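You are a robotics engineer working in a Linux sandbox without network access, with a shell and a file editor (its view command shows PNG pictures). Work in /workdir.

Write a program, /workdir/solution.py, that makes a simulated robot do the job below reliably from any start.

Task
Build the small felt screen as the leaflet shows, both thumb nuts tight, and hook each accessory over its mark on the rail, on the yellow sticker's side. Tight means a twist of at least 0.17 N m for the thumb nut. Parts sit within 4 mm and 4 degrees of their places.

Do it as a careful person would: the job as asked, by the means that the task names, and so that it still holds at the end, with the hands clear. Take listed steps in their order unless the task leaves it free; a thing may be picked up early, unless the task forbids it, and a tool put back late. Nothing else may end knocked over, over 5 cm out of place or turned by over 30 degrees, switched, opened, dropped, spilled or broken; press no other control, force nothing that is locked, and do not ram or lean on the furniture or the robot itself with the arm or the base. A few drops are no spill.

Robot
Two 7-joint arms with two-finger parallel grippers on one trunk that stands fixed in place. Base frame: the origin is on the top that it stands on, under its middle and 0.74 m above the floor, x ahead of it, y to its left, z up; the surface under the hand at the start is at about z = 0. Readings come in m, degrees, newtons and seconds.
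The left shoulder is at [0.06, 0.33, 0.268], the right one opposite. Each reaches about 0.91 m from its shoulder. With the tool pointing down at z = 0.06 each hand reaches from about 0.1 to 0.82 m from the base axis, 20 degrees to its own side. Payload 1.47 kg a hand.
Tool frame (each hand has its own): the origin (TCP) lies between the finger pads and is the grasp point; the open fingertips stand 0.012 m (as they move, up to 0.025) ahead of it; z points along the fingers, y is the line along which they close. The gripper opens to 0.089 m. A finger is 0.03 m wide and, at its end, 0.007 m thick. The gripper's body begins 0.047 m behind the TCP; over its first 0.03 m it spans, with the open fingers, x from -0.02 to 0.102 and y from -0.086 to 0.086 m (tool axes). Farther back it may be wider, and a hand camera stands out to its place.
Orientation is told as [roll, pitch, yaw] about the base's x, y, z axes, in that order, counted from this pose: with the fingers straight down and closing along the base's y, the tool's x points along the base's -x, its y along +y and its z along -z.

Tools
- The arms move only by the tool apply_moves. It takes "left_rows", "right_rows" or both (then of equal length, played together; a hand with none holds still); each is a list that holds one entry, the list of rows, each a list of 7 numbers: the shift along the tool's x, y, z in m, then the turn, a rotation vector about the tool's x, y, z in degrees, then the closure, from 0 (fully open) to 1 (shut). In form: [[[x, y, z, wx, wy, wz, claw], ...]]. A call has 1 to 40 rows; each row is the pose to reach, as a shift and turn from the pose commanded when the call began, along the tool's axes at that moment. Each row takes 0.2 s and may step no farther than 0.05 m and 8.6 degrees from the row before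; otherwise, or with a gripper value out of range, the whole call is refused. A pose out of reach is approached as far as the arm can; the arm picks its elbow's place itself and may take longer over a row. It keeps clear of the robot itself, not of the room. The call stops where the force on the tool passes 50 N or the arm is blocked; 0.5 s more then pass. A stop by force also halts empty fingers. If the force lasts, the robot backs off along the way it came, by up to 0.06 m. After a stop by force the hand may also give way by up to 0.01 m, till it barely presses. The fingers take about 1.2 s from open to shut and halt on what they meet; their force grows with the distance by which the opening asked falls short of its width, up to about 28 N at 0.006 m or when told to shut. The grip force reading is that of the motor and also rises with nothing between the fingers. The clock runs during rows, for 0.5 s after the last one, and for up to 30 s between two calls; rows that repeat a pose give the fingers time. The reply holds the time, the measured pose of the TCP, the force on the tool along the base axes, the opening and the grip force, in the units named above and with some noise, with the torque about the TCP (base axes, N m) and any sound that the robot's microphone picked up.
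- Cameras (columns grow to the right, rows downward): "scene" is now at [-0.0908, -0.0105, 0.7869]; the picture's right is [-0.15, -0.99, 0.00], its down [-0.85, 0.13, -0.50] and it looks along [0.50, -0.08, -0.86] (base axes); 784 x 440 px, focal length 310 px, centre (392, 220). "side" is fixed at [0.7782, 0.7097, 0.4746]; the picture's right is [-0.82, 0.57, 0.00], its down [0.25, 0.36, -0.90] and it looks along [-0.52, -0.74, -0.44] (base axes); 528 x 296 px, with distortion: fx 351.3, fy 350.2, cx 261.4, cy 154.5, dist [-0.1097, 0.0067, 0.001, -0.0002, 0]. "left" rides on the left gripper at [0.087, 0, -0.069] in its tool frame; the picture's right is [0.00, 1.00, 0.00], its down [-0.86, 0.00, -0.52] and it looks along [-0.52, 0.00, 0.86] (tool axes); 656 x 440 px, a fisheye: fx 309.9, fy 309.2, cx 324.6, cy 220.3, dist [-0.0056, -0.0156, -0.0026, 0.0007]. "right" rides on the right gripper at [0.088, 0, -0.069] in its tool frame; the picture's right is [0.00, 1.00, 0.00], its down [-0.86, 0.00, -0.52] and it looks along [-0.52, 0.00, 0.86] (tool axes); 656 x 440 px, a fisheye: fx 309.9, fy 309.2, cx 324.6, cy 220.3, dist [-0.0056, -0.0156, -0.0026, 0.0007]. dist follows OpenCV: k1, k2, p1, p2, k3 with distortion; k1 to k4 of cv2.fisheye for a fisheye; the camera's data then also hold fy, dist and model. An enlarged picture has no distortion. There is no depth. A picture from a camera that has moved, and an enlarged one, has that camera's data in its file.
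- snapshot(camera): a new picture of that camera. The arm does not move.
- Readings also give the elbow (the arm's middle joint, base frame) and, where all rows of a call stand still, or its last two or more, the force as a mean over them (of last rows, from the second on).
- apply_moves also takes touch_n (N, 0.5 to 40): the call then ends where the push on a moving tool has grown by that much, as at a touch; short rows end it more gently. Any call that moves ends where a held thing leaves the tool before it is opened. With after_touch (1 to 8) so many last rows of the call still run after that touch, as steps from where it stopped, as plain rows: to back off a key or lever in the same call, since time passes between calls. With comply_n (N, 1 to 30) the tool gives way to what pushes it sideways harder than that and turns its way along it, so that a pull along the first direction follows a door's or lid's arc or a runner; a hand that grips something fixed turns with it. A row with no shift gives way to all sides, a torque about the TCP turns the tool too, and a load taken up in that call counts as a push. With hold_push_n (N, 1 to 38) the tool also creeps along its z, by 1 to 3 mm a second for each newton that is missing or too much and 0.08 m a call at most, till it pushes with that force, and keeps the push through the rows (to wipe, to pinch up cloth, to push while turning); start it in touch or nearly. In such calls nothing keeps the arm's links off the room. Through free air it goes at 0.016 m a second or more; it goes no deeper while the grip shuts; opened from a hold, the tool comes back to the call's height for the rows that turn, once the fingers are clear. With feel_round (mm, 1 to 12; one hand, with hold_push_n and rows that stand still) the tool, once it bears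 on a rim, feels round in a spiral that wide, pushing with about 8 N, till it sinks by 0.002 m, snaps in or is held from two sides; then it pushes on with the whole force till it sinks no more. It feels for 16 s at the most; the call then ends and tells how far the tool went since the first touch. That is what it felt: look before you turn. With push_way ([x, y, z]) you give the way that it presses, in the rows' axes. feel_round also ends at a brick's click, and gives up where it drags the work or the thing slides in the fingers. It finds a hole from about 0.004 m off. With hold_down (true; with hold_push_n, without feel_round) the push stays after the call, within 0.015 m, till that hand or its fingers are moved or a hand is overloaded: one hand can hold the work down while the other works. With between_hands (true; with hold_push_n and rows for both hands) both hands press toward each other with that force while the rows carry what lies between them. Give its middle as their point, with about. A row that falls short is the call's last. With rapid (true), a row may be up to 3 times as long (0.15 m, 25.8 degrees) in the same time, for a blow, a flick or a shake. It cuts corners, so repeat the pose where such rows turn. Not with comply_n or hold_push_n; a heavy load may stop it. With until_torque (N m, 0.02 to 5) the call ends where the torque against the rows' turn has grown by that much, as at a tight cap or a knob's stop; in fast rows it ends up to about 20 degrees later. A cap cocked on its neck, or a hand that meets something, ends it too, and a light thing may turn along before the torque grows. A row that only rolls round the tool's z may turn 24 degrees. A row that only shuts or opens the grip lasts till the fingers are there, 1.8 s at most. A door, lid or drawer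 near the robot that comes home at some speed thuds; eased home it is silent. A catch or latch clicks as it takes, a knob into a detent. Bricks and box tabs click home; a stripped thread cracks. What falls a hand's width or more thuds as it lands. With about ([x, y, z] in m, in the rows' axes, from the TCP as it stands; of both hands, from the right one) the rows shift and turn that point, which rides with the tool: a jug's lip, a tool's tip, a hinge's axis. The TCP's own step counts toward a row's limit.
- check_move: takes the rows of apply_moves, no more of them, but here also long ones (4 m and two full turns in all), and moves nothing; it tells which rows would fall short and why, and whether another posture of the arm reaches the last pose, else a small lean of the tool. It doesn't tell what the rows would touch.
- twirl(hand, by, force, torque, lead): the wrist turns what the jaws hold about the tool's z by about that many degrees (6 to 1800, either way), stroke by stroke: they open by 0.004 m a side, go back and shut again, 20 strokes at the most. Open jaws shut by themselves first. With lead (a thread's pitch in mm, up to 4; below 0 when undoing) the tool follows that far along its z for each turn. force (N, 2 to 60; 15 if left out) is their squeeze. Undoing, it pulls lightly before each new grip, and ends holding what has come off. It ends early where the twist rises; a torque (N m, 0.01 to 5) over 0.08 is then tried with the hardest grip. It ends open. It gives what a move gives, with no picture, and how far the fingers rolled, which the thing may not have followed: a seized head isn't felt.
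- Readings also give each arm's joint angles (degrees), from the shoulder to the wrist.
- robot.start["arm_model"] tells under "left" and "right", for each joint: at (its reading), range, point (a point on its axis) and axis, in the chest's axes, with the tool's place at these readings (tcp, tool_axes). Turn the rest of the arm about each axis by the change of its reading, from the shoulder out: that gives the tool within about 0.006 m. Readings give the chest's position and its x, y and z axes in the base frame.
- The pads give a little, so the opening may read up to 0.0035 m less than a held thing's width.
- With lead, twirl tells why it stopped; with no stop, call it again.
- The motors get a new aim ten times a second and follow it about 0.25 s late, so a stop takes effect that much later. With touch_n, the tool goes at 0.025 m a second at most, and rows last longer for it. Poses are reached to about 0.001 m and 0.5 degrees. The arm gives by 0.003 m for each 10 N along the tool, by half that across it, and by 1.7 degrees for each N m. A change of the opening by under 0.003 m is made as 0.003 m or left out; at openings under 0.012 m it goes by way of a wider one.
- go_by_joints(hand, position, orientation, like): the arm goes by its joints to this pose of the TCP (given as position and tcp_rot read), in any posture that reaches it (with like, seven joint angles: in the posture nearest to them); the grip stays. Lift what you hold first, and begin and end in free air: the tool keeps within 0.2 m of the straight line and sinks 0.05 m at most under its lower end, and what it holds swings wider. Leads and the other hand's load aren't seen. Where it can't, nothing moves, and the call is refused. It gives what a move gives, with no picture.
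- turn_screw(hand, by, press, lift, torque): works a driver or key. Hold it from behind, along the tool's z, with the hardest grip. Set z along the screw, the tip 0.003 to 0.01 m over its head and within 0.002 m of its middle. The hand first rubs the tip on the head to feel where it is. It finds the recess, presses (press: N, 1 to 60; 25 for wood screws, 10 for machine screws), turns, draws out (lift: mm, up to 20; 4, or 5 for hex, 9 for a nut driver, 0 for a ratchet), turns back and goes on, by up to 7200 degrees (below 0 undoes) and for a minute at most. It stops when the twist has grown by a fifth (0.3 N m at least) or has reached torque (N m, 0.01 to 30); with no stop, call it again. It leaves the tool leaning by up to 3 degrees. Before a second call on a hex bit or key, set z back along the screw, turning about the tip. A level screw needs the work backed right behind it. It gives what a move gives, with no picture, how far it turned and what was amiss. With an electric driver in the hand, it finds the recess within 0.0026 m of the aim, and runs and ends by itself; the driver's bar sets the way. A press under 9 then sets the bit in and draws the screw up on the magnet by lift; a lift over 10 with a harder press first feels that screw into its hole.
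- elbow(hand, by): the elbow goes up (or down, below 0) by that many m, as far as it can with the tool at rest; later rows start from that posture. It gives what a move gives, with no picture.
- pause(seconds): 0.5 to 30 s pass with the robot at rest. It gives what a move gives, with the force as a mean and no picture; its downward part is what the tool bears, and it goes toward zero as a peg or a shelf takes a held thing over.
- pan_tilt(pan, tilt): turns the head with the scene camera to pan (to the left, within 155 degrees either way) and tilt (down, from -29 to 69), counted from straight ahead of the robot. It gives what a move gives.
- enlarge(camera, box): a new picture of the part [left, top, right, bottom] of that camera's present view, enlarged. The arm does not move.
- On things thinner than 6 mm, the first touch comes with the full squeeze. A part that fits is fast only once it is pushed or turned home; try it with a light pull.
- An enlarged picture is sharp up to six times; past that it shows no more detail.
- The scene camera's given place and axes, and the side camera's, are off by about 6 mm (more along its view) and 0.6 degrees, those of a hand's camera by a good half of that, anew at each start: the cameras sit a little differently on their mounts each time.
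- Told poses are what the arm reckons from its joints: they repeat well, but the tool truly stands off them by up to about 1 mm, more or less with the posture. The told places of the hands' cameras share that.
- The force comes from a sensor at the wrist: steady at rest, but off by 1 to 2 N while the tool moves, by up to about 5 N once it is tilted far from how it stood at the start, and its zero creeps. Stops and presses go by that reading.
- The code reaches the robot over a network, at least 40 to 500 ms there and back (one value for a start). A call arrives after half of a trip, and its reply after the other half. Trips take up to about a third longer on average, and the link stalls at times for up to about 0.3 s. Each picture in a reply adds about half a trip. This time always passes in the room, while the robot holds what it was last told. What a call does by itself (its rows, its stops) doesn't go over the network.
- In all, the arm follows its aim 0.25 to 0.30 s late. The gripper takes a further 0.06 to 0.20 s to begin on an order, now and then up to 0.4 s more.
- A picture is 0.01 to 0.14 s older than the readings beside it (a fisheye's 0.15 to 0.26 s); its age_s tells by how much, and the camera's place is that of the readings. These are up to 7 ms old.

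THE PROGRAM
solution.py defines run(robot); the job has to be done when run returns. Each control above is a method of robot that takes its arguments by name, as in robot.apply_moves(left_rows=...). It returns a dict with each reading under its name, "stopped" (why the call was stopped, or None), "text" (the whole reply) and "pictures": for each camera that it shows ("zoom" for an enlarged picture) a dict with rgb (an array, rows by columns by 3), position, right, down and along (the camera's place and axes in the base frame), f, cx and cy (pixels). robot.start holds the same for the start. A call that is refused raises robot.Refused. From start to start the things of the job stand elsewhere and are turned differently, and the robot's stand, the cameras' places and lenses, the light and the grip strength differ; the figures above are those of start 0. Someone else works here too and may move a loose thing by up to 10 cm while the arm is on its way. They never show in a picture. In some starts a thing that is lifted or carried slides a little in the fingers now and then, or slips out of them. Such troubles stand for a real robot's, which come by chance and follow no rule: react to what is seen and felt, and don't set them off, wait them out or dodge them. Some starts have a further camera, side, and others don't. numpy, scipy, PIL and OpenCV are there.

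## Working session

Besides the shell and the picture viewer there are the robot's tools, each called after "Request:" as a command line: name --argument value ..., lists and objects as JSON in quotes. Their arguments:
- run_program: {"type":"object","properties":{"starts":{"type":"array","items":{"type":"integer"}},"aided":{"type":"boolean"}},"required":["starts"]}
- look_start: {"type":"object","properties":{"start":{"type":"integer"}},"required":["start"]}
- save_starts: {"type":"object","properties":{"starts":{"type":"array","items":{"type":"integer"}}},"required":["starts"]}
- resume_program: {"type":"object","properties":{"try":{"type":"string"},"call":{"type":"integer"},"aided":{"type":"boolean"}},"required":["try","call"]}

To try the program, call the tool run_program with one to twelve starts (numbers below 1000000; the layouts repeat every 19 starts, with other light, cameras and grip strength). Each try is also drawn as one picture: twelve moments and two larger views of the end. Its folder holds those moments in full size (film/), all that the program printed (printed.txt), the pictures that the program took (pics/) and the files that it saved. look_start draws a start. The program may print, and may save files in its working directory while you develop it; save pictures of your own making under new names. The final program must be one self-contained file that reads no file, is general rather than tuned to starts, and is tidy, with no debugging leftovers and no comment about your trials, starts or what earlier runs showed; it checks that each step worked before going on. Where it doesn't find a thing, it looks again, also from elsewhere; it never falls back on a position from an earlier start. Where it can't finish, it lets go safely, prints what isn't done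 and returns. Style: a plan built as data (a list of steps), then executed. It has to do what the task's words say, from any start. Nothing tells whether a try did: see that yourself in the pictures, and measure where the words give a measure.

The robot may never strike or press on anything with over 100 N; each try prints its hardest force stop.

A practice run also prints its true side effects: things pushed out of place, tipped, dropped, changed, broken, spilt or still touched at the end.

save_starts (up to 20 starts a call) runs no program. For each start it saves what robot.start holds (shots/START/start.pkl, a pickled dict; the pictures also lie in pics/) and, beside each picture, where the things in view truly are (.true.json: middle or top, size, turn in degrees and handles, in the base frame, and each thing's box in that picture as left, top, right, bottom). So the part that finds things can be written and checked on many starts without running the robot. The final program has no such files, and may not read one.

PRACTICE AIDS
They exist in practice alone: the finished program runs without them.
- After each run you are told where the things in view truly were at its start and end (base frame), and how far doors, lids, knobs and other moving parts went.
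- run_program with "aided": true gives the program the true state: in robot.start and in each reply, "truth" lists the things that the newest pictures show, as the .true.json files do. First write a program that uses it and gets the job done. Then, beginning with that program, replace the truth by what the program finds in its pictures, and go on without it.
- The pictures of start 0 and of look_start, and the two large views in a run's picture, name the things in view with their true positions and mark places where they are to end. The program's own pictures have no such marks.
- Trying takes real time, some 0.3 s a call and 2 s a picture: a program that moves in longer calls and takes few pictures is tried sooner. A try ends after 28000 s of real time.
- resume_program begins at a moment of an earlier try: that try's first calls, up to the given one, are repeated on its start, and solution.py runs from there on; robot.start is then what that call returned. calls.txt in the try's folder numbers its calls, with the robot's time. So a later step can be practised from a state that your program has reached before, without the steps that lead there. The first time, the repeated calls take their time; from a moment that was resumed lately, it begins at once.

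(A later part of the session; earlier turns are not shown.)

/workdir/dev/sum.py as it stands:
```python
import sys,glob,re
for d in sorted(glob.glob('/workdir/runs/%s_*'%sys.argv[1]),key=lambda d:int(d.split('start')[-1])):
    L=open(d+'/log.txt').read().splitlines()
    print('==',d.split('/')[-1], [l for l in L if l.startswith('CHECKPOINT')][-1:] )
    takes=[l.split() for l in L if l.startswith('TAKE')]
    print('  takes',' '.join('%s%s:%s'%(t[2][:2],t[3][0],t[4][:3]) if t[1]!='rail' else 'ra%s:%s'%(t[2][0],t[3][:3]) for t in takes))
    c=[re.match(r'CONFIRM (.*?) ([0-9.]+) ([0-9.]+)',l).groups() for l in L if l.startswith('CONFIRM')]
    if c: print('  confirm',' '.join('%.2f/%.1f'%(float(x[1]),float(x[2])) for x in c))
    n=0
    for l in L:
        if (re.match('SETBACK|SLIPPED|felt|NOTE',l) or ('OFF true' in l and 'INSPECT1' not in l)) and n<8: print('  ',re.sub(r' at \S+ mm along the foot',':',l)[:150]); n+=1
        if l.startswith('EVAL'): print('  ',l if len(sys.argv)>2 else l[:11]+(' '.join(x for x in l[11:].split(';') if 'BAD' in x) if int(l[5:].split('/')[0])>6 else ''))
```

Request:
run_program --starts '[121,122,123,124,125,126,127,128,129,130,131,132]' --aided true

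```text
start 121: the program ran to its end; ended at 1738 s after 976 calls; force stops 0; side effects: none; picture: runs/046_start121/film.png
truly, at the start (base frame, m): screen foot middle [0.272, -0.054, 0.016], turned 61.0 degrees; grooved post middle [0.251, -0.404, 0.101], turned -105.0 degrees; grooved post middle [0.319, -0.422, 0.101], turned -105.0 degrees; grey felt panel middle [0.462, -0.337, 0.045], turned -3.0 degrees; blue felt panel middle [0.465, -0.289, 0.045], turned -3.0 degrees; top rail middle [0.447, -0.059, 0.007], turned -90.0 degrees; pen cup middle [0.435, 0.181, 0.047], turned 127.0 degrees; card pocket middle [0.306, 0.275, 0.034], turned -137.0 degrees; clip dish middle [0.324, 0.186, 0.027], turned 73.0 degrees; headset hook middle [0.579, 0.303, 0.037], turned 98.0 degrees; thumb nut middle [0.496, 0.088, 0.011], turned -137.0 degrees; thumb nut middle [0.402, 0.291, 0.011], turned 83.0 degrees; panel holder middle [0.464, -0.313, 0.014], turned -93.0 degrees; leaflet middle [0.639, -0.04, 0.133], turned -89.0 degrees; post holder middle [0.285, -0.413, 0.014], turned -105.0 degrees
truly, at the end (base frame, m): screen foot middle [0.272, -0.054, 0.016], turned 61.0 degrees; grooved post middle [0.334, 0.083, 0.099], turned -120.0 degrees; grooved post middle [0.189, -0.179, 0.099], turned -119.0 degrees; grey felt panel middle [0.262, -0.048, 0.065], turned -119.0 degrees; blue felt panel middle [0.261, -0.048, 0.131], turned 61.0 degrees; top rail middle [0.261, -0.049, 0.172], turned -119.0 degrees; pen cup middle [0.231, -0.14, 0.135], turned 61.0 degrees; card pocket middle [0.259, -0.082, 0.148], turned 61.0 degrees; clip dish middle [0.297, -0.03, 0.155], turned 61.0 degrees; headset hook middle [0.327, 0.025,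 0.145], turned 61.0 degrees; thumb nut middle [0.189, -0.179, 0.19], turned -36.0 degrees; thumb nut middle [0.334, 0.083, 0.19], turned 61.0 degrees
grey panel at +0 mm along the foot: the grey panel sticks
grey panel at +0 mm along the foot: the grey panel sticks
grey panel at +0 mm along the foot: the left hand fell short (out of reach)
rail at +0 mm along the foot: the rail does not go in

start 122: the program ran to its end; ended at 1116 s after 625 calls; force stops 0; side effects: screen post0 is still touched; picture: runs/046_start122/film.png
truly, at the start (base frame, m): screen foot middle [0.189, 0.04, 0.016], turned -99.0 degrees; grooved post middle [0.203, -0.301, 0.101], turned -122.0 degrees; grooved post middle [0.262, -0.339, 0.101], turned -122.0 degrees; grey felt panel middle [0.422, -0.227, 0.045], turned 1.0 degrees; blue felt panel middle [0.421, -0.179, 0.045], turned 1.0 degrees; top rail middle [0.515, 0.093, 0.007], turned 90.0 degrees; pen cup middle [0.337, 0.344, 0.047], turned -148.0 degrees; card pocket middle [0.384, 0.076, 0.034], turned -48.0 degrees; clip dish middle [0.242, 0.392, 0.027], turned -31.0 degrees; headset hook middle [0.359, 0.228, 0.037], turned 62.0 degrees; thumb nut middle [0.491, 0.4, 0.011], turned 89.0 degrees; thumb nut middle [0.334, 0.443, 0.011], turned 35.0 degrees; panel holder middle [0.421, -0.203, 0.014], turned -89.0 degrees; leaflet middle [0.67, 0.089, 0.133], turned -92.0 degrees; post holder middle [0.233, -0.32, 0.014], turned -122.0 degrees
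truly, at the end (base frame, m): screen foot middle [0.189, 0.04, 0.016], turned -99.0 degrees; grooved post middle [0.225, 0.187, 0.277], turned -99.0 degrees; grooved post middle [0.225, 0.186, 0.099], turned -99.0 degrees; grey felt panel middle [0.422, -0.227, 0.045], turned 1.0 degrees; blue felt panel middle [0.421, -0.179, 0.045], turned 1.0 degrees; top rail middle [0.515, 0.093, 0.007], turned 90.0 degrees; pen cup middle [0.337, 0.344, 0.047], turned -148.0 degrees; card pocket middle [0.384, 0.076, 0.034], turned -48.0 degrees; clip dish middle [0.242, 0.392, 0.027], turned -31.0 degrees; headset hook middle [0.359, 0.228, 0.037], turned 62.0 degrees; thumb nut middle [0.491, 0.4, 0.011], turned 89.0 degrees; thumb nut middle [0.334, 0.443, 0.011], turned 35.0 degrees
post at -150 mm along the foot: the right arm was stopped (out of reach)
post at -150 mm along the foot: the right hand fell short (stopped in row 7 (right hand): the force on the tool changed by as much as was asked; the commanded pose now lies on the row's line, as far along as the tool got)
post at -150 mm along the foot: the left hand fell short (stopped in row 8 (left hand): the force on the tool changed by as much as was asked; the commanded pose now lies on the row's line, as far along as the tool got)
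post at -150 mm along the foot: the left hand fell short (stopped in row 8 (left hand): the force on the tool changed by as much as was asked; the commanded pose now lies on the row's line, as far along as the tool got)
post at -150 mm along the foot: the right hand fell short (stopped in row 8 (right hand): the force on the tool changed by as much as was asked; the commanded pose now lies on the row's line, as far along as the tool got)
post at -150 mm along the foot: the right hand fell short (stopped in row 8 (right hand): the force on the tool changed by as much as was asked; the commanded pose now lies on the row's line, as far along as the tool got)
post at -150 mm along the foot: the left hand fell short (stopped in row 8 (left hand): the force on the tool changed by as much as was asked; the commanded pose now lies on the row's line, as far along as the tool got)

start 123: the program ran to its end; ended at 1971 s after 1627 calls; force stops 0; side effects: none; picture: runs/046_start123/film.png
truly, at the start (base frame, m): screen foot middle [0.236, -0.055, 0.016], turned -120.0 degrees; grooved post middle [0.355, -0.441, 0.101], turned -114.0 degrees; grooved post middle [0.419, -0.47, 0.101], turned -114.0 degrees; grey felt panel middle [0.392, -0.334, 0.045], turned -10.0 degrees; blue felt panel middle [0.4, -0.287, 0.045], turned -10.0 degrees; top rail middle [0.468, -0.061, 0.007], turned -108.0 degrees; pen cup middle [0.511, 0.343, 0.047], turned 125.0 degrees; card pocket middle [0.27, 0.27, 0.034], turned -33.0 degrees; clip dish middle [0.179, 0.376, 0.027], turned -3.0 degrees; headset hook middle [0.42, 0.193, 0.037], turned -166.0 degrees; thumb nut middle [0.231, 0.172, 0.011], turned -177.0 degrees; thumb nut middle [0.123, 0.191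, 0.011], turned -63.0 degrees; panel holder middle [0.396, -0.311, 0.014], turned -100.0 degrees; leaflet middle [0.667, 0.0, 0.133], turned -88.0 degrees; post holder middle [0.387, -0.455, 0.014], turned -114.0 degrees
truly, at the end (base frame, m): screen foot middle [0.236, -0.055, 0.016], turned -120.0 degrees; grooved post middle [0.172, -0.191, 0.099], turned 59.0 degrees; grooved post middle [0.322, 0.068, 0.099], turned 59.0 degrees; grey felt panel middle [0.247, -0.062, 0.065], turned 60.0 degrees; blue felt panel middle [0.247, -0.061, 0.131], turned 60.0 degrees; top rail middle [0.248, -0.062, 0.172], turned 60.0 degrees; pen cup middle [0.279, 0.029, 0.135], turned -120.0 degrees; card pocket middle [0.252, -0.027, 0.148], turned -120.0 degrees; clip dish middle [0.213, -0.078, 0.155], turned -120.0 degrees; headset hook middle [0.181, -0.133, 0.145], turned -120.0 degrees; thumb nut middle [0.322, 0.068, 0.19], turned 39.0 degrees; thumb nut middle [0.173, -0.192, 0.19], turned 160.0 degrees

start 124: the program ran to its end; ended at 1572 s after 989 calls; force stops 0; side effects: none; picture: runs/046_start124/film.png
truly, at the start (base frame, m): screen foot middle [0.185, -0.072, 0.016], turned -77.0 degrees; grooved post middle [0.185, -0.389, 0.101], turned -115.0 degrees; grooved post middle [0.248, -0.419, 0.101], turned -115.0 degrees; grey felt panel middle [0.395, -0.329, 0.045], turned 0.0 degrees; blue felt panel middle [0.395, -0.281, 0.045], turned 0.0 degrees; top rail middle [0.378, -0.037, 0.007], turned -96.0 degrees; pen cup middle [0.322, 0.187, 0.047], turned 148.0 degrees; card pocket middle [0.185, 0.162, 0.034], turned 110.0 degrees; clip dish middle [0.454, 0.195, 0.027], turned -55.0 degrees; headset hook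 middle [0.461, 0.061, 0.037], turned -13.0 degrees; thumb nut middle [0.472, -0.068, 0.011], turned -25.0 degrees; thumb nut middle [0.21, 0.401, 0.011], turned -89.0 degrees; panel holder middle [0.395, -0.305, 0.014], turned -90.0 degrees; leaflet middle [0.663, 0.003, 0.133], turned -89.0 degrees; post holder middle [0.217, -0.404, 0.014], turned -115.0 degrees
truly, at the end (base frame, m): screen foot middle [0.185, -0.072, 0.016], turned -77.0 degrees; grooved post middle [0.23, -0.216, 0.099], turned -78.0 degrees; grooved post middle [0.163, 0.077, 0.099], turned -78.0 degrees; grey felt panel middle [0.197, -0.069, 0.065], turned -77.0 degrees; blue felt panel middle [0.197, -0.069, 0.131], turned -77.0 degrees; top rail middle [0.197, -0.069, 0.172], turned 103.0 degrees; pen cup middle [0.157, 0.021, 0.135], turned -77.0 degrees; card pocket middle [0.175, -0.04, 0.148], turned -77.0 degrees; clip dish middle [0.182, -0.105, 0.155], turned -77.0 degrees; headset hook middle [0.197, -0.168, 0.145], turned -77.0 degrees; thumb nut middle [0.163, 0.077, 0.19], turned -161.0 degrees; thumb nut middle [0.23, -0.216, 0.19], turned -138.0 degrees

start 125: the program ran to its end; ended at 1612 s after 901 calls; force stops 0; side effects: none; picture: runs/046_start125/film.png
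truly, at the start (base frame, m): screen foot middle [0.371, -0.044, 0.016], turned -91.0 degrees; grooved post middle [0.227, -0.447, 0.101], turned -56.0 degrees; grooved post middle [0.285, -0.408, 0.101], turned -56.0 degrees; grey felt panel middle [0.502, -0.338, 0.045], turned 22.0 degrees; blue felt panel middle [0.484, -0.294, 0.045], turned 22.0 degrees; top rail middle [0.499, 0.052, 0.007], turned 81.0 degrees; pen cup middle [0.214, 0.353, 0.047], turned -88.0 degrees; card pocket middle [0.342, 0.219, 0.034], turned 137.0 degrees; clip dish middle [0.517, 0.292, 0.027], turned -123.0 degrees; headset hook middle [0.228, -0.096, 0.037], turned -123.0 degrees; thumb nut middle [0.086, 0.129, 0.011], turned -158.0 degrees; thumb nut middle [0.325, 0.305, 0.011], turned -59.0 degrees; panel holder middle [0.493, -0.316, 0.014], turned -68.0 degrees; leaflet middle [0.656, 0.007, 0.133], turned -89.0 degrees; post holder middle [0.256, -0.427, 0.014], turned -56.0 degrees
truly, at the end (base frame, m): screen foot middle [0.371, -0.044, 0.016], turned -91.0 degrees; grooved post middle [0.38, -0.194, 0.099], turned 88.0 degrees; grooved post middle [0.387, 0.105, 0.099], turned 88.0 degrees; grey felt panel middle [0.383, -0.044, 0.065], turned -91.0 degrees; blue felt panel middle [0.383, -0.045, 0.131], turned -91.0 degrees; top rail middle [0.384, -0.044, 0.172], turned -91.0 degrees; pen cup middle [0.367, 0.053, 0.135], turned -91.0 degrees; card pocket middle [0.37, -0.012, 0.148], turned -91.0 degrees; clip dish middle [0.36, -0.074, 0.155], turned -91.0 degrees; headset hook middle [0.359, -0.14, 0.145], turned -91.0 degrees; thumb nut middle [0.38, -0.194, 0.19], turned 23.0 degrees; thumb nut middle [0.387, 0.105, 0.19], turned -58.0 degrees

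start 126: the program ran to its end; ended at 1961 s after 1383 calls; force stops 0; side effects: none; picture: runs/046_start126/film.png
truly, at the start (base frame, m): screen foot middle [0.18, -0.012, 0.016], turned -97.0 degrees; grooved post middle [0.428, -0.372, 0.101], turned -114.0 degrees; grooved post middle [0.492, -0.401, 0.101], turned -114.0 degrees; grey felt panel middle [0.364, -0.269, 0.045], turned -2.0 degrees; blue felt panel middle [0.365, -0.221, 0.045], turned -2.0 degrees; top rail middle [0.371, -0.012, 0.007], turned -92.0 degrees; pen cup middle [0.281, 0.227, 0.047], turned -44.0 degrees; card pocket middle [0.394, 0.224, 0.034], turned 70.0 degrees; clip dish middle [0.335, 0.329, 0.027], turned 123.0 degrees; headset hook middle [0.499, 0.341, 0.037], turned -12.0 degrees; thumb nut middle [0.203, 0.234, 0.011], turned -122.0 degrees; thumb nut middle [0.483, 0.089, 0.011], turned 69.0 degrees; panel holder middle [0.364, -0.245, 0.014], turned -92.0 degrees; leaflet middle [0.67, -0.061, 0.133], turned -92.0 degrees
truly, at the end (base frame, m): screen foot middle [0.18, -0.012, 0.016], turned -97.0 degrees; grooved post middle [0.21, 0.135, 0.099], turned -97.0 degrees; grooved post middle [0.174, -0.163, 0.099], turned 82.0 degrees; grey felt panel middle [0.192, -0.014, 0.065], turned 83.0 degrees; blue felt panel middle [0.192, -0.014, 0.131], turned 83.0 degrees; top rail middle [0.192, -0.015, 0.172], turned -96.0 degrees; pen cup middle [0.184, 0.082, 0.135], turned -96.0 degrees; card pocket middle [0.181, 0.018, 0.148], turned -96.0 degrees; clip dish middle [0.166, -0.043, 0.155], turned -96.0 degrees; headset hook middle [0.159, -0.107, 0.145], turned -96.0 degrees; thumb nut middle [0.174, -0.162, 0.19], turned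 -88.0 degrees; thumb nut middle [0.21, 0.135, 0.19], turned 34.0 degrees
headset hook at +96 mm along the foot: the left hand fell short (out of reach)
headset hook at +96 mm along the foot: the left hand fell short (out of reach)
headset hook at +96 mm along the foot: the right hand fell short (stopped in row 8 (right hand): the force on the tool changed by as much as was asked; the commanded pose now lies on the row's line, as far along as the tool got)
clip dish at +32 mm along the foot: the right hand fell short (stopped in row 8 (right hand): the force on the tool changed by as much as was asked; the commanded pose now lies on the row's line, as far along as the tool got)

start 127: the program ran to its end; ended at 2277 s after 1080 calls; force stops 0; side effects: none; picture: runs/046_start127/film.png
truly, at the start (base frame, m): screen foot middle [0.317, -0.036, 0.016], turned 97.0 degrees; grooved post middle [0.374, -0.406, 0.101], turned -110.0 degrees; grooved post middle [0.439, -0.43, 0.101], turned -110.0 degrees; grey felt panel middle [0.339, -0.303, 0.045], turned 0.0 degrees; blue felt panel middle [0.339, -0.255, 0.045], turned 0.0 degrees; top rail middle [0.149, -0.011, 0.007], turned 79.0 degrees; pen cup middle [0.33, 0.33, 0.047], turned -125.0 degrees; card pocket middle [0.444, -0.019, 0.034], turned 168.0 degrees; clip dish middle [0.21, 0.245, 0.027], turned 39.0 degrees; headset hook middle [0.224, 0.379, 0.037], turned -147.0 degrees; thumb nut middle [0.433, 0.246, 0.011], turned -155.0 degrees; thumb nut middle [0.329, 0.251, 0.011], turned 150.0 degrees; leaflet middle [0.654, 0.002, 0.133], turned -90.0 degrees; panel holder middle [0.339, -0.279, 0.014], turned -90.0 degrees
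truly, at the end (base frame, m): screen foot middle [0.317, -0.036, 0.016], turned 97.0 degrees; grooved post middle [0.287, 0.111, 0.099], turned -84.0 degrees; grooved post middle [0.322, -0.187, 0.099], turned -84.0 degrees; grey felt panel middle [0.305, -0.038, 0.065], turned 97.0 degrees; blue felt panel middle [0.305, -0.038, 0.131], turned 97.0 degrees; top rail middle [0.304, -0.039, 0.172], turned 97.0 degrees; pen cup middle [0.334, -0.132, 0.135], turned 97.0 degrees; card pocket middle [0.322, -0.069, 0.148], turned 97.0 degrees; clip dish middle [0.323, -0.003, 0.155], turned 97.0 degrees; headset hook middle [0.315, 0.06, 0.145], turned 97.0 degrees; thumb nut middle [0.322, -0.187, 0.19], turned 67.0 degrees; thumb nut middle [0.287, 0.111, 0.19], turned -43.0 degrees
post at +150 mm along the foot: the right hand fell short (stopped in row 6 (right hand): the force on the tool changed by as much as was asked; the commanded pose now lies on the row's line, as far along as the tool got)
post at +150 mm along the foot: the right hand fell short (stopped in row 6 (right hand): the force on the tool changed by as much as was asked; the commanded pose now lies on the row's line, as far along as the tool got)
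grey panel at +0 mm along the foot: the grey panel sticks
rail at +0 mm along the foot: the rail is not where it was

start 128: the program ran to its end; ended at 1759 s after 1095 calls; force stops 0; side effects: none; picture: runs/046_start128/film.png
truly, at the start (base frame, m): screen foot middle [0.313, -0.111, 0.016], turned -94.0 degrees; grooved post middle [0.228, -0.543, 0.101], turned -95.0 degrees; grooved post middle [0.298, -0.549, 0.101], turned -95.0 degrees; grey felt panel middle [0.297, -0.461, 0.045], turned -12.0 degrees; blue felt panel middle [0.307, -0.414, 0.045], turned -12.0 degrees; top rail middle [0.457, -0.132, 0.007], turned -76.0 degrees; pen cup middle [0.181, 0.286, 0.047], turned 136.0 degrees; card pocket middle [0.47, 0.302, 0.034], turned 88.0 degrees; clip dish middle [0.372, 0.255, 0.027], turned 66.0 degrees; headset hook middle [0.299, 0.141, 0.037], turned -34.0 degrees; thumb nut middle [0.176, -0.036, 0.011], turned 47.0 degrees; thumb nut middle [0.171, 0.197, 0.011], turned -97.0 degrees; leaflet middle [0.643, 0.0, 0.133], turned -86.0 degrees; panel holder middle [0.302, -0.437, 0.014], turned -102.0 degrees; post holder middle [0.263, -0.546, 0.014], turned -95.0 degrees
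truly, at the end (base frame, m): screen foot middle [0.313, -0.111, 0.016], turned -94.0 degrees; grooved post middle [0.335, 0.038, 0.099], turned -94.0 degrees; grooved post middle [0.316, -0.261, 0.099], turned -95.0 degrees; grey felt panel middle [0.325, -0.111, 0.065], turned -94.0 degrees; blue felt panel middle [0.325, -0.111, 0.131], turned -94.0 degrees; top rail middle [0.326, -0.111, 0.172], turned 87.0 degrees; pen cup middle [0.313, -0.013, 0.135], turned -93.0 degrees; card pocket middle [0.313, -0.078, 0.148], turned -93.0 degrees; clip dish middle [0.301, -0.142, 0.155], turned -93.0 degrees; headset hook middle [0.297, -0.205, 0.145], turned -93.0 degrees; thumb nut middle [0.335, 0.038, 0.19], turned 22.0 degrees; thumb nut middle [0.316, -0.261, 0.19], turned -93.0 degrees; post holder middle [0.263, -0.546, 0.014], turned -95.0 degrees
clip dish at +32 mm along the foot: the clip dish is not where it was

start 129: the program ran to its end; ended at 1878 s after 948 calls; force stops 0; side effects: none; picture: runs/046_start129/film.png
truly, at the start (base frame, m): screen foot middle [0.302, -0.213, 0.016], turned -86.0 degrees; grooved post middle [0.241, -0.636, 0.101], turned -107.0 degrees; grooved post middle [0.308, -0.657, 0.101], turned -107.0 degrees; grey felt panel middle [0.445, -0.531, 0.045], turned -4.0 degrees; blue felt panel middle [0.449, -0.484, 0.045], turned -4.0 degrees; top rail middle [0.422, -0.258, 0.007], turned -90.0 degrees; pen cup middle [0.421, 0.029, 0.047], turned -170.0 degrees; card pocket middle [0.487, -0.065, 0.034], turned -42.0 degrees; clip dish middle [0.092, -0.147, 0.027], turned 128.0 degrees; headset hook middle [0.151, 0.059, 0.037], turned -135.0 degrees; thumb nut middle [0.334, 0.009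, 0.011], turned 118.0 degrees; thumb nut middle [0.398, -0.045, 0.011], turned 14.0 degrees; panel holder middle [0.447, -0.508, 0.014], turned -94.0 degrees; leaflet middle [0.672, -0.235, 0.133], turned -90.0 degrees; post holder middle [0.275, -0.647, 0.014], turned -107.0 degrees
truly, at the end (base frame, m): screen foot middle [0.302, -0.213, 0.016], turned -86.0 degrees; grooved post middle [0.303, -0.063, 0.099], turned -87.0 degrees; grooved post middle [0.326, -0.362, 0.099], turned -86.0 degrees; grey felt panel middle [0.315, -0.212, 0.065], turned 94.0 degrees; blue felt panel middle [0.315, -0.212, 0.131], turned -86.0 degrees; top rail middle [0.315, -0.212, 0.172], turned 95.0 degrees; pen cup middle [0.289, -0.119, 0.135], turned -85.0 degrees; card pocket middle [0.298, -0.181, 0.148], turned -85.0 degrees; clip dish middle [0.295, -0.245, 0.155], turned -85.0 degrees; headset hook middle [0.3, -0.309, 0.145], turned -85.0 degrees; thumb nut middle [0.303, -0.063, 0.19], turned -19.0 degrees; thumb nut middle [0.326, -0.362, 0.19], turned 175.0 degrees; post holder middle [0.275, -0.646, 0.014], turned -107.0 degrees
rail at +0 mm along the foot: the rail slipped out of the fingers

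start 130: the program ran to its end; ended at 1507 s after 915 calls; force stops 0; side effects: none; picture: runs/046_start130/film.png
truly, at the start (base frame, m): screen foot middle [0.32, 0.018, 0.016], turned -88.0 degrees; grooved post middle [0.392, -0.386, 0.101], turned -58.0 degrees; grooved post middle [0.451, -0.349, 0.101], turned -58.0 degrees; grey felt panel middle [0.33, -0.256, 0.045], turned 8.0 degrees; blue felt panel middle [0.324, -0.209, 0.045], turned 8.0 degrees; top rail middle [0.415, 0.092, 0.007], turned -89.0 degrees; pen cup middle [0.406, 0.483, 0.047], turned -101.0 degrees; card pocket middle [0.246, 0.327, 0.034], turned -58.0 degrees; clip dish middle [0.433, 0.355, 0.027], turned -70.0 degrees; headset hook middle [0.572, 0.337, 0.037], turned -17.0 degrees; thumb nut middle [0.154, -0.045, 0.011], turned 75.0 degrees; thumb nut middle [0.223, -0.104, 0.011], turned -126.0 degrees; leaflet middle [0.584, 0.013, 0.133], turned -89.0 degrees; panel holder middle [0.327, -0.232, 0.014], turned -82.0 degrees
truly, at the end (base frame, m): screen foot middle [0.32, 0.018, 0.016], turned -88.0 degrees; grooved post middle [0.328, 0.168, 0.099], turned -89.0 degrees; grooved post middle [0.338, -0.131, 0.099], turned -89.0 degrees; grey felt panel middle [0.332, 0.019, 0.065], turned -88.0 degrees; blue felt panel middle [0.333, 0.019, 0.131], turned -88.0 degrees; top rail middle [0.333, 0.018, 0.172], turned 92.0 degrees; pen cup middle [0.311, 0.112, 0.135], turned -88.0 degrees; card pocket middle [0.317, 0.05, 0.148], turned -88.0 degrees; clip dish middle [0.312, -0.014, 0.155], turned -88.0 degrees; headset hook middle [0.314, -0.078, 0.145], turned -88.0 degrees; thumb nut middle [0.338, -0.131, 0.19], turned -34.0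 degrees; thumb nut middle [0.328, 0.168, 0.19], turned -29.0 degrees

start 131: the program ran to its end; ended at 1580 s after 835 calls; force stops 0; side effects: none; picture: runs/046_start131/film.png
truly, at the start (base frame, m): screen foot middle [0.317, 0.039, 0.016], turned -88.0 degrees; grooved post middle [0.303, -0.352, 0.101], turned -83.0 degrees; grooved post middle [0.372, -0.344, 0.101], turned -83.0 degrees; grey felt panel middle [0.309, -0.24, 0.045], turned 13.0 degrees; blue felt panel middle [0.298, -0.193, 0.045], turned 13.0 degrees; top rail middle [0.429, 0.027, 0.007], turned -94.0 degrees; pen cup middle [0.402, 0.362, 0.047], turned -116.0 degrees; card pocket middle [0.216, 0.031, 0.034], turned 175.0 degrees; clip dish middle [0.171, 0.437, 0.027], turned 176.0 degrees; headset hook middle [0.51, 0.194, 0.037], turned -17.0 degrees; thumb nut middle [0.132, 0.129, 0.011], turned 121.0 degrees; thumb nut middle [0.418, 0.498, 0.011], turned -5.0 degrees; panel holder middle [0.304, -0.217, 0.014], turned -77.0 degrees; leaflet middle [0.663, 0.073, 0.133], turned -91.0 degrees; post holder middle [0.338, -0.348, 0.014], turned -83.0 degrees
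truly, at the end (base frame, m): screen foot middle [0.317, 0.039, 0.016], turned -88.0 degrees; grooved post middle [0.335, -0.11, 0.099], turned 91.0 degrees; grooved post middle [0.325, 0.189, 0.099], turned 91.0 degrees; grey felt panel middle [0.33, 0.04, 0.065], turned -88.0 degrees; blue felt panel middle [0.33, 0.04, 0.131], turned -88.0 degrees; top rail middle [0.33, 0.04, 0.172], turned -88.0 degrees; pen cup middle [0.308, 0.134, 0.135], turned -88.0 degrees; card pocket middle [0.314, 0.07, 0.148], turned -88.0 degrees; clip dish middle [0.308, 0.009, 0.155], turned -88.0 degrees; headset hook middle [0.311, -0.057, 0.145], turned -88.0 degrees; thumb nut middle [0.335, -0.11, 0.19], turned -49.0 degrees; thumb nut middle [0.325, 0.189, 0.19], turned 122.0 degrees

start 132: the program ran to its end; ended at 1515 s after 816 calls; force stops 0; side effects: none; picture: runs/046_start132/film.png
truly, at the start (base frame, m): screen foot middle [0.344, -0.09, 0.016], turned -96.0 degrees; grooved post middle [0.188, -0.484, 0.101], turned -83.0 degrees; grooved post middle [0.257, -0.476, 0.101], turned -83.0 degrees; grey felt panel middle [0.382, -0.363, 0.045], turned -1.0 degrees; blue felt panel middle [0.383, -0.315, 0.045], turned -1.0 degrees; top rail middle [0.199, -0.066, 0.007], turned -98.0 degrees; pen cup middle [0.4, 0.292, 0.047], turned -12.0 degrees; card pocket middle [0.179, 0.233, 0.034], turned -76.0 degrees; clip dish middle [0.47, 0.166, 0.027], turned 120.0 degrees; headset hook middle [0.274, 0.196, 0.037], turned -148.0 degrees; thumb nut middle [0.51, -0.091, 0.011], turned -23.0 degrees; thumb nut middle [0.481, 0.071, 0.011], turned -116.0 degrees; panel holder middle [0.382, -0.339, 0.014], turned -91.0 degrees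; leaflet middle [0.663, -0.014, 0.133], turned -92.0 degrees; post holder middle [0.222, -0.48, 0.014], turned -83.0 degrees
truly, at the end (base frame, m): screen foot middle [0.344, -0.09, 0.016], turned -96.0 degrees; grooved post middle [0.341, -0.241, 0.099], turned -97.0 degrees; grooved post middle [0.372, 0.057, 0.099], turned -97.0 degrees; grey felt panel middle [0.357, -0.091, 0.065], turned -96.0 degrees; blue felt panel middle [0.357, -0.091, 0.131], turned -96.0 degrees; top rail middle [0.357, -0.091, 0.172], turned 84.0 degrees; pen cup middle [0.347, 0.006, 0.135], turned -96.0 degrees; card pocket middle [0.345, -0.059, 0.148], turned -96.0 degrees; clip dish middle [0.331, -0.121, 0.155], turned -96.0 degrees; headset hook middle [0.325, -0.184, 0.145], turned -96.0 degrees; thumb nut middle [0.372, 0.057, 0.19], turned -116.0 degrees; thumb nut middle [0.341, -0.241, 0.19], turned -25.0 degrees
rail at +0 mm along the foot: the rail does not go in
```

```bash
cd /workdir; python3 dev/sum.py 046 | cut -c1-220
```

```text
== 046_start121 ['CHECKPOINT step10 call 967']
  takes por:1.0 por:0.8 par:0.0 pal:0.0 pal:0.8 par:0.0 rar:0.5 nur:0.9 nul:0.9 por:1.8 cur:1.3 hol:1.6 dir:1.3
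  confirm 0.85/1.8 0.87/1.6 0.92/0.1 0.72/1.1 0.81/0.3 0.92/1.6 0.88/0.5 0.72/2.1 0.74/0.4 0.74/0.8 0.63/0.2
   last look 0.97 (0.0 0.6 -0.2 | 0.01 -0.02 0.09) OFF true-est -1.5 2.7 0.4 tilt 0/0.4
   NOTE perch (1.0 -0.1 -3.9 | -0.11 -1.03 0.26) [-0.2, 0.0, 0.5] True
   SETBACK grey panel: the grey panel sticks
   SETBACK grey panel: the grey panel sticks
   INSPECT3 grey panel 0.97 (289.9 -207.9 -0.8 | -0.01 0.06 -134.68) OFF true-est 3.5 0.8 0.8 tilt 0/0.1
   INSPECT2 grey panel 0.97 (288.4 -209.5 -2.6 | -0.05 0.07 -134.69) OFF true-est 1.3 0.8 2.6 tilt 0/0.1
   NOTE hop refused left (173.3 -210.6 242.1 | 180.00 18.00 45.31)
   NOTE hop refused left (173.3 -210.6 242.1 | 180.00 18.00 45.31)
   EVAL 11/11 
== 046_start122 ['CHECKPOINT survey call 205']
  takes por:0.9 por:5.5 pol:3.5 por:3.6 pol:5.1
   NOTE hop refused left (188.4 191.5 118.2 | 180.00 -0.00 -8.98)
   NOTE slide second post 19.7 (0.1 0.4 -10.6 | -0.21 0.02 -0.00) OFF true-est -0.5 -0.8 -14.1 tilt 0/0.3
   hold 0.7 (0.1 0.4 -10.6 | -0.21 0.02 -0.00) sag 10.6 OFF true-est -0.5 -0.8 -14.1 tilt 0/0.3
   NOTE slide second post 25.1 (-0.1 0.9 -13.6 | 0.56 0.07 0.03) true-est -0.7 0.1 -1.1 tilt 0/0.6
   felt [-0.0001, 0.0015, -0.0001]
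   NOTE hop refused right (191.4 190.4 276.2 | -180.00 -0.00 -9.00)
   SETBACK post: the right arm was stopped (out of reach)
   SETBACK post: the right hand fell short (stopped in row 7 (right hand): the force on the tool changed by as much as was asked; the commanded pose now 
   EVAL 1/11 B
== 046_start123 ['CHECKPOINT step10 call 1618']
  takes por:0.0 por:1.0 par:0.0 par:0.0 ral:0.5 nur:0.9 nur:7.4 nur:1.2 por:2.3 cul:1.3 hor:1.4 dil:6.9 dir:1.3
  confirm 0.86/1.1 0.68/1.1 0.97/1.0 0.84/0.3 0.90/1.0 0.89/1.4 0.92/1.0 0.72/0.5 0.69/0.9 0.75/0.2 0.71/0.3
   EVAL 11/11 
== 046_start124 ['CHECKPOINT step10 call 980']
  takes por:0.8 por:2.0 par:0.0 par:0.0 rar:0.5 nul:0.9 nul:7.0 nur:0.8 por:2.5 cur:1.3 hol:1.3 dil:1.3
  confirm 0.95/0.8 0.89/1.0 0.73/0.9 0.61/0.8 0.71/0.5 0.89/0.6 0.83/1.4 0.75/1.4 0.68/1.8 0.48/1.1 0.73/0.7
   felt [0.0002, -0.0002, -0.0194]
   NOTE perch (-0.5 0.2 7.8 | 0.12 -0.20 0.15) [-0.3, -0.3, 0.7] True
   NOTE slide rail 14.3 (-0.1 1.2 -2.6 | 0.04 -0.08 0.69) true-est 0.0 -1.9 -0.7 tilt 0/0.2
   EVAL 11/11 
== 046_start125 ['CHECKPOINT step10 call 892']
  takes por:0.3 por:0.9 par:0.0 par:0.0 rar:0.5 nur:1.6 nul:6.6 nur:0.9 por:1.5 cul:4.6 hol:1.4 dil:1.3
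  confirm 0.93/0.8 0.72/0.4 0.95/0.5 0.73/0.5 0.83/0.5 0.75/0.5 0.73/0.3 0.71/0.2 0.73/0.5 0.83/0.3 0.67/1.9
   NOTE slide card pocket 20.6 (-2.7 -0.4 -0.7 | -0.34 2.76 -0.31) true-est 2.2 0.3 1.7 tilt 0/3.0
   EVAL 11/11 
== 046_start126 ['CHECKPOINT step10 call 1374']
  takes por:0.0 por:0.9 par:0.0 pal:0.0 rar:0.5 nul:0.9 cur:6.6 nur:5.5 nur:0.9 pol:1.5 cul:1.2 hol:1.4 hor:1.4 dir:2.3
  confirm 0.93/0.2 0.79/0.8 0.96/0.3 0.75/1.4 0.94/1.7 0.84/0.5 0.93/0.9 0.66/1.4 0.65/1.4 0.68/0.3 0.67/0.4
   SETBACK headset hook: the left hand fell short (out of reach)
   SETBACK headset hook: the left hand fell short (out of reach)
   SETBACK headset hook: the right hand fell short (stopped in row 8 (right hand): the force on the tool changed by as much as was asked; the commanded p
   SETBACK clip dish: the right hand fell short (stopped in row 8 (right hand): the force on the tool changed by as much as was asked; the commanded pose
   EVAL 11/11 
== 046_start127 ['CHECKPOINT step10 call 1071']
  takes por:0.0 por:0.0 pol:0.0 par:0.4 par:4.4 rar:0.5 ral:10. ral:0.5 nul:0.9 nur:1.2 pol:1.4 cul:1.3 hol:3.5 dil:5.1
  confirm 0.86/0.4 0.91/0.6 0.92/0.8 0.78/0.3 0.93/0.6 0.76/0.4 0.84/0.6 0.76/0.2 0.73/0.2 0.84/0.6 0.71/1.0
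   hold 0.73 (-0.2 -1.0 -0.0 | -0.07 0.13 -0.01) sag 1.98 OFF true-est -0.2 0.7 -2.5 tilt 0/0.1
   hold 0.78 (0.0 -0.1 -0.1 | 0.01 -0.01 0.00) sag 1.99 OFF true-est -0.3 0.9 -2.8 tilt 0/0.1
   NOTE slide first post 28.9 (0.1 -1.5 -2.3 | -0.88 -0.06 0.02) true-est -0.4 0.3 0.1 tilt 0/0.8
   hold 0.74 (-0.8 0.9 0.1 | 0.23 0.04 -0.01) sag 0.65 OFF true-est -0.2 0.5 -28.1 tilt 0/0.4
   hold 0.77 (-0.3 0.0 -0.0 | 0.07 -0.01 0.03) sag 1.68 OFF true-est 0.8 0.5 -27.6 tilt 0/0.2
   SETBACK post: the right hand fell short (stopped in row 6 (right hand): the force on the tool changed by as much as was asked; the commanded pose now 
   hold 0.73 (-0.0 0.2 0.0 | 0.07 -0.00 -0.00) sag 0.41 OFF true-est 0.8 -0.3 -28.2 tilt 0/0.4
   SETBACK post: the right hand fell short (stopped in row 6 (right hand): the force on the tool changed by as much as was asked; the commanded pose now 
   EVAL 11/11 
== 046_start128 ['CHECKPOINT step10 call 1086']
  takes por:0.0 por:0.0 par:0.6 par:0.8 rar:0.5 nur:0.9 nur:5.5 nur:0.9 pol:1.4 cul:4.0 hor:1.6 dil:1.4 dir:1.3
  confirm 0.82/0.8 0.88/0.6 0.90/0.0 0.70/0.6 0.79/1.1 0.68/0.3 0.72/0.4 0.76/0.2 0.67/1.0 0.48/0.4 0.55/0.2
   last look 0.0904 (0.0 0.5 -0.0 | -0.01 -0.00 -0.03) OFF true-est -47.7 44.1 0.2 tilt 0/0.1
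   SETBACK clip dish: the clip dish is not where it was
   EVAL 11/11 
== 046_start129 ['CHECKPOINT step10 call 940']
  takes por:0.0 por:0.0 par:0.2 par:0.0 rar:0.5 rar:3.8 nur:2.2 nur:3.1 pol:1.4 cul:1.3 hor:1.7 dir:6.7 dir:1.3
  confirm 0.85/0.3 0.58/0.3 0.85/0.8 0.64/0.3 0.88/0.7 0.81/0.5 0.69/0.4 0.74/0.4 0.70/0.4 0.68/0.3 0.52/0.8
   SLIPPED rail after 5.3 s (383.1 -227.8 199.2 | -0.70 0.45 91.89) from (422.3 -259.2 1.1 | -0.00 -0.05 90.09)
   SETBACK rail: the rail slipped out of the fingers
   EVAL 11/11 
== 046_start130 ['CHECKPOINT step10 call 906']
  takes por:0.0 por:0.0 pal:0.1 pal:1.8 ral:0.5 nul:0.9 nul:0.9 por:2.5 cul:1.3 hol:2.0 dil:1.3
  confirm 0.84/0.8 0.88/0.8 0.85/0.3 0.86/1.2 0.86/1.1 0.90/0.7 0.73/0.3 0.73/0.4 0.65/1.9 0.74/0.3 0.68/0.2
   EVAL 11/11 
== 046_start131 ['CHECKPOINT step10 call 826']
  takes por:0.0 por:0.2 pal:0.0 pal:0.9 ral:0.5 nul:0.9 nur:3.7 por:1.5 cul:1.3 hol:2.4 dil:4.5
  confirm 0.76/0.5 0.81/0.7 0.97/1.2 0.57/1.3 0.90/1.1 0.92/0.4 0.75/0.4 0.71/1.9 0.68/1.9 0.79/0.8 0.68/1.7
   felt [0.0002, 0.0009, -0.0194]
   EVAL 11/11 
== 046_start132 ['CHECKPOINT step10 call 808']
  takes por:0.1 por:0.9 par:0.0 par:1.0 ral:0.5 nur:0.9 nur:0.9 por:3.4 cul:1.3 hor:1.6 dir:1.3
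  confirm 0.89/0.7 0.83/0.6 0.90/0.4 0.71/0.8 0.91/1.2 0.75/0.6 0.68/0.3 0.62/1.8 0.69/0.7 0.70/0.2 0.58/1.0
   SETBACK rail: the rail does not go in
   EVAL 11/11 
```

```bash
cd /workdir && awk '/CHECKPOINT survey/{p=1} p' runs/046_start122/log.txt | grep -v "^  fits\|^match\|^travel" | cut -c1-190 | head -70; sed -n 1,189p dev/src/40_motion.py | grep -v '^$' | sed -n 75,170p
```

```text
CHECKPOINT survey call 205
  go_by_joints left  (331.2 517.0 336.5 | 168.50 -0.50 123.40) [-0.3, 0.4, 0.1] 0.0888 
  go_by_joints left  (196.4 705.9 400.3 | 179.80 -22.10 69.90) [-0.2, 0.4, 0.2] 0.0888 
  apply_moves left  (197.6 706.1 400.2 | -179.60 -21.90 69.80) [-0.3, 0.3, 0.1] 0.0888 
TAKE second post right 0.96 (0.0 0.0 149.1 | 180.00 0.00 90.00)
  apply_moves right  (197.3 -705.4 399.7 | 179.90 -22.10 -70.10) [0.05, -0.13, -0.38] 0.0392 
  go_by_joints right  (283.5 -558.2 363.9 | -177.30 -14.60 -57.80) [-0.4, -0.1, -0.2] 0.0392 
  go_by_joints right  (286.5 -418.4 323.8 | -177.30 -6.80 -44.60) [0.0, -0.3, -0.1] 0.0392 
  go_by_joints right  (231.7 -321.2 278.2 | 179.90 -0.40 -31.70) [0.0, 0.1, 0.1] 0.0392 
  apply_moves right  (232.1 -321.1 278.2 | -179.90 0.50 -31.80) [0.2, 0.1, -0.1] 0.0392 
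  go_by_joints right  (261.2 -338.3 238.2 | 179.90 0.00 -31.00) [-0.4, 0.3, 0.1] 0.0392 
  apply_moves right  (262.4 -338.3 238.1 | 179.90 -0.10 -31.50) [-0.3, 0.1, 0.1] 0.0392 
last look 0.92 (0.6 -0.1 0.1 | 0.06 -0.01 -0.13) true-est -0.3 0.8 1.5 tilt 0/0.0
  apply_moves right {'touch_n': 6} (261.1 -339.1 159.8 | 179.90 -0.10 -31.40) [0.0, -0.3, 0.0] 0.0392 
  apply_moves right  (261.3 -339.1 160.0 | 179.90 -0.10 -31.40) [0.19, 0.23, 0.02] 0.026 
  apply_moves right  (261.7 -339.0 199.8 | 179.90 -0.10 -31.40) [0.4, -0.1, -1.6] 0.026 
  go_by_joints right  (261.2 -338.5 263.7 | 179.90 -0.10 -31.40) [-0.1, -0.2, -1.9] 0.026 
  go_by_joints right  (339.4 -215.4 312.0 | 179.80 0.00 -23.90) [0.5, 0.2, -2.0] 0.026 
  go_by_joints right  (344.9 -19.2 313.0 | 180.00 0.30 -16.30) [0.3, 0.0, -1.4] 0.026 
  go_by_joints right  (221.8 185.6 264.1 | 180.00 0.00 -8.90) [-0.1, -0.2, -1.5] 0.026 
  go_by_joints right  (223.5 186.8 209.4 | 180.00 0.00 -9.00) [0.3, 0.1, -1.5] 0.026 
  apply_moves right  (222.2 186.6 208.5 | 179.90 0.00 -8.50) [-0.1, -0.3, -1.8] 0.026 
  apply_moves right {'touch_n': 5} (222.3 186.6 208.5 | 179.90 0.00 -8.50) [-0.2, -0.13, -1.78] 0.026 
  apply_moves right {'touch_n': 5} (223.5 186.8 209.1 | 179.90 0.00 -8.50) [-0.5, -0.3, -1.7] 0.026 
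 TRUE grooved post [223, 187, 123, -99, 0] call 269
NOTE slide second post 19.7 (0.1 0.4 -10.6 | -0.21 0.02 -0.00) OFF true-est -0.5 -0.8 -14.1 tilt 0/0.3
hold 0.7 (0.1 0.4 -10.6 | -0.21 0.02 -0.00) sag 10.6 OFF true-est -0.5 -0.8 -14.1 tilt 0/0.3
screen 0.74 (0.1 1.9 -0.2 | -0.00 0.02 -0.03) z -0.18
  apply_moves right {'touch_n': 5} (224.0 185.8 201.4 | 179.90 -0.30 -8.50) [0.1, -0.2, -1.3] 0.026 
  apply_moves right {'touch_n': 5} (224.1 186.9 202.7 | 179.80 -0.30 -8.60) [0.6, -0.8, -1.4] 0.026 
 TRUE grooved post [225, 187, 117, -99, 0] call 273
NOTE slide second post 25.1 (-0.1 0.9 -13.6 | 0.56 0.07 0.03) true-est -0.7 0.1 -1.1 tilt 0/0.6
hold 0.85 (-0.1 0.9 -13.6 | 0.56 0.07 0.03) sag 13.71 true-est -0.7 0.1 -1.1 tilt 0/0.6
screen 0.68 (-0.1 0.4 -0.1 | 0.00 0.00 -0.15) z -0.26
  apply_moves right {'touch_n': 4} (225.2 186.2 207.3 | 179.70 0.20 -8.60) [0.2, 0.0, -1.5] 0.026 
  apply_moves right {'touch_n': 4} (224.9 187.2 206.9 | 179.70 0.20 -8.60) [0.2, -0.2, -2.0] 0.026 
  apply_moves right {'touch_n': 4} (224.8 187.3 203.5 | 179.60 -0.10 -8.60) [0.2, -0.2, -1.5] 0.026 stopped in row 7 (right hand): the force on the tool changed by as much as was asked; the 
home (-0.0 0.7 20.7 | 0.41 -0.23 0.43) [0.2, -0.2, -1.5] True
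  apply_moves right {'hold_push_n': 8, 'feel_round': 2} (225.1 189.2 184.6 | 179.50 0.00 -8.40) [0.21, -0.81, 5.93] 0.026 
felt [-0.0001, 0.0015, -0.0001]
  apply_moves right {'touch_n': 7} (224.4 190.3 184.7 | 179.80 -0.10 -9.00) [-0.3, -0.5, 0.6] 0.026 stopped in row 6 (right hand): the force on the tool changed by as much as was asked; the 
home (-3.5 -0.2 1.9 | 0.41 -0.03 0.03) [-0.3, -0.5, 0.6] True
  apply_moves right  (224.5 190.3 184.7 | 179.80 -0.10 -9.00) [-0.17, 0.18, 0.04] 0.0377 
  apply_moves right  (224.7 190.2 234.6 | 179.80 -0.10 -9.00) [0.1, 0.3, -0.4] 0.0377 
NOTE hop refused right (191.4 190.4 276.2 | -180.00 -0.00 -9.00)
  apply_moves right {'touch_n': 10} (201.8 190.8 263.5 | 179.80 -0.10 -9.00) [0.0, 0.9, -0.1] 0.0377 
SETBACK post at -150 mm along the foot the right arm was stopped (out of reach)
  apply_moves right  (202.1 190.2 293.1 | 179.80 -0.10 -9.00) [0.1, 0.1, -0.8] 0.0377 
TAKE first post right 5.58 (0.0 5.2 153.6 | 180.00 28.00 90.00)
  apply_moves right  (202.1 190.2 292.9 | 179.80 -0.10 -9.00) [0.24, 0.14, -0.61] 0.0377 
  go_by_joints right  (283.4 48.7 360.0 | 179.40 -1.20 -14.80) [-0.1, 0.4, -0.9] 0.0377 
  go_by_joints right  (297.6 -98.7 393.6 | 179.10 -1.70 -20.70) [-0.2, 0.2, -0.5] 0.0377 
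  go_by_joints right  (260.5 -220.3 393.7 | 179.00 -1.20 -26.30) [0.2, 0.7, -0.4] 0.0377 
  go_by_joints right  (195.0 -297.9 364.6 | -179.70 -0.10 -32.00) [0.0, 0.3, -0.3] 0.0377 
  apply_moves right  (195.0 -297.9 364.1 | 179.80 0.30 -31.40) [0.1, 0.4, -0.4] 0.0377 
 TRUE grooved post [225, 186, 99, -99, 0] call 311
  go_by_joints right  (206.7 -303.8 238.4 | 179.90 28.30 -32.00) [0.6, 0.6, -1.0] 0.0377 
  apply_moves right  (206.7 -304.6 238.3 | -179.80 27.70 -31.80) [0.6, 0.3, -0.6] 0.0377 
last look 0.98 (-0.5 -0.3 0.1 | 0.03 0.08 0.08) true-est -0.5 0.8 1.1 tilt 0/0.1
  apply_moves right {'touch_n': 6} (207.2 -303.9 164.6 | -179.80 27.80 -31.80) [0.6, 0.2, -0.5] 0.0377 
  apply_moves right  (207.2 -303.9 164.7 | -179.70 27.70 -31.80) [0.7, 0.11, -0.53] 0.026 
  apply_moves right  (206.8 -303.7 205.1 | -179.80 27.70 -31.80) [0.6, 0.2, -2.0] 0.026 
  go_by_joints right  (207.6 -303.4 258.4 | -179.80 27.80 -31.80) [0.6, 0.1, -2.1] 0.026 
  go_by_joints right  (303.5 -196.8 331.4 | 179.90 26.00 -24.60) [1.1, 0.2, -1.7] 0.026 
  go_by_joints right  (328.2 -13.8 367.0 | -179.60 25.70 -16.90) [0.4, 0.1, -2.0] 0.026 
  go_by_joints right  (230.6 184.7 362.9 | -179.80 27.70 -8.60) [0.7, 0.4, -1.5] 0.026 
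  apply_moves right  (230.8 184.3 362.5 | -179.90 27.70 -9.20) [0.6, 0.5, -2.1] 0.026 
  apply_moves right {'touch_n': 5} (230.9 184.2 344.7 | -179.80 27.70 -9.10) [0.8, 0.9, -0.2] 0.026 stopped in row 7 (right hand): the force on the tool changed by as much as was asked; the 
SETBACK post at -150 mm along the foot the right hand fell short (stopped in row 7 (right hand): the force on the tool changed by as much as was asked; the commanded pose now lies on the row
  go_by_joints right  (279.0 84.3 385.5 | 179.70 17.30 45.20) [0.3, 0.4, -2.1] 0.026 
        self.robot, self.side = robot, side
        self.chain = Chain(robot.start, side)
        self.read(robot.start)
        self.aim = self.pose
        self.closure = 0.0
        self.lens = robot.start["pictures"][side]
        self.mount = inverse(self.pose) @ camera_pose(self.lens)
        self.load, self.hold, self.berths = None, None, []
        self.base = Obstacles()
        self.base.add(frame(*self.chain.shoulder[:2]), (0, 0, 0), (0, 0, 0.15), 0.062)
        self.base.add(frame(*self.chain.shoulder), (0, 0, -0.07), (0, 0, 0), 0.095)
    def read(self, reply):
        self.reply = reply
        self.pose = read_pose(reply, self.side)
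        self.joints = np.array(reply[self.side + "_joint angles"], float)
        self.force = np.array(reply.get(self.side + "_mean force", reply[self.side + "_force"]), float)
        self.width = reply[self.side + "_width"]
    def call(self, control, **arguments):
        """Runs one of the robot's controls and tells why it stopped, if it did."""
        try:
            self.read(getattr(self.robot, control)(**arguments))
        except self.robot.Refused as refusal:
            raise Refusal(f"the {self.side} arm cannot do that ({refusal})") from None
        self.aim, stopped = self.pose, self.reply["stopped"]
        log("  " + control, self.side, {k: v for k, v in arguments.items() if np.ndim(v) == 0 and k != "hand"} or "", show(self.pose), self.force, self.width, stopped or "", level=2)  #D
        if self.load and (self.width < 2.5 * MM or "left the tool" in (stopped or "")):
            thing, self.load = self.load, None
            log("SLIPPED", thing.name, "after", self.reply["t"] - DEBUG["lifted"], "s", show(self.pose @ self.hold), "from", show(thing.pose))  #D
            below = level(self.pose @ self.hold)
            thing.pose = next((pose for pose in self.berths[::-1] if lengths((pose - below)[:2, 3]) < 0.06), below)
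            thing.lost = True
            raise Mishap(f"the {thing.name} slipped out of the fingers")
        return stopped
    def rows(self, vectors):
        return {self.side + "_rows": [[[*map(float, vector[:3]), *map(float, np.degrees(vector[3:])), self.closure]
                                       for vector in vectors]]}
    def play(self, vectors, **options):
        """Runs rows of shift and turn, and keeps track of the pose that the arm aims at."""
        aim, before = self.aim @ nudge(vectors[-1]), self.force
        stopped = self.call("apply_moves", **self.rows(vectors), **options)
        distance, angle = gap_between(self.pose, aim)
        pressing = lengths(self.force - before) > 1.5 and distance < 8 * MM
        if not stopped and (pressing or (distance < 1.6 * MM and angle < 0.7)):
            self.aim = aim
        return stopped
    def move(self, goal, pace=20 * MM, rest=1, **options):
        """Goes straight to the pose, by pace for each row, and rests there for some rows."""
        way = as_vector(inverse(self.aim) @ goal)
        count = int(np.clip(np.ceil(max(lengths(way[:3]) / pace, np.degrees(lengths(way[3:])) / 6)), 1, 40 - rest))
        return self.play([way * min(row / count, 1) for row in range(1, count + rest + 1)], **options)
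    def reach(self, goal, pace=20 * MM, **options):
        """As move, but the arm has to get there."""
        stopped = self.move(goal, pace, **options)
        distance, angle = gap_between(self.pose, goal)
        if stopped or distance > 3 * MM or angle > 2:
            raise Setback(f"the {self.side} hand fell short ({stopped or 'out of reach'})")
    def steer(self, goal, point, pace=2 * MM, **options):
        """Goes to the pose, and shifts the hand till the point (in its axes) is over its place."""
        aim = goal
        for enough in (0.55, 0.55, 0.7, 0.85, 1.0, 1.2, 1.4):
            self.reach(aim, pace, **options)
            miss = (carry(goal, point) - carry(self.pose, point)) * (1, 1, 0)
            if np.abs(miss).max() < enough * MM:
                break
            aim = shifted(aim, miss * 0.7)
    def rise(self, height, pace=8 * MM, **options):
        self.reach(raised(self.aim, height), pace, **options)
    def open_to(self, width):
        self.closure = float(np.clip(1 - width / FULL_OPENING, 0, 1))
        self.play(np.zeros((3, 6)))
    def swing(self, joints):
        """Goes to the posture joint by joint, in hops that are short enough to be nearly straight."""
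        count = int(np.max(np.abs(joints - self.joints) / (35, 25, 35, 30, 35, 35, 120))) + 1
        for hop in np.linspace(self.joints, joints, count + 1)[1:]:
            goal = self.chain.tool_poses(hop)[0]
            turn = Rotation.from_matrix((goal @ FINGERS_DOWN)[:3, :3]).as_euler("xyz", degrees=True)
            try:
                stopped = self.call("go_by_joints", hand=self.side, position=goal[:3, 3].tolist(),
                                    orientation=turn.tolist(), like=hop.tolist())
            except Refusal:
                log("NOTE hop refused", self.side, show(goal))  #D
                stopped = self.move(goal, touch_n=10)
            if stopped or gap_between(self.pose, goal)[0] > 10 * MM:
                raise Setback(f"the {self.side} arm was stopped ({stopped or 'out of reach'})")
    def may_reach(self, pose):
        """Asks the robot whether it would let the hand go to the pose."""
        rows = self.rows([as_vector(inverse(self.aim) @ pose)])
        text = self.robot.check_move(**rows)["text"]
        return "every row is in reach" in text or "another posture of the arm reaches" in text
```

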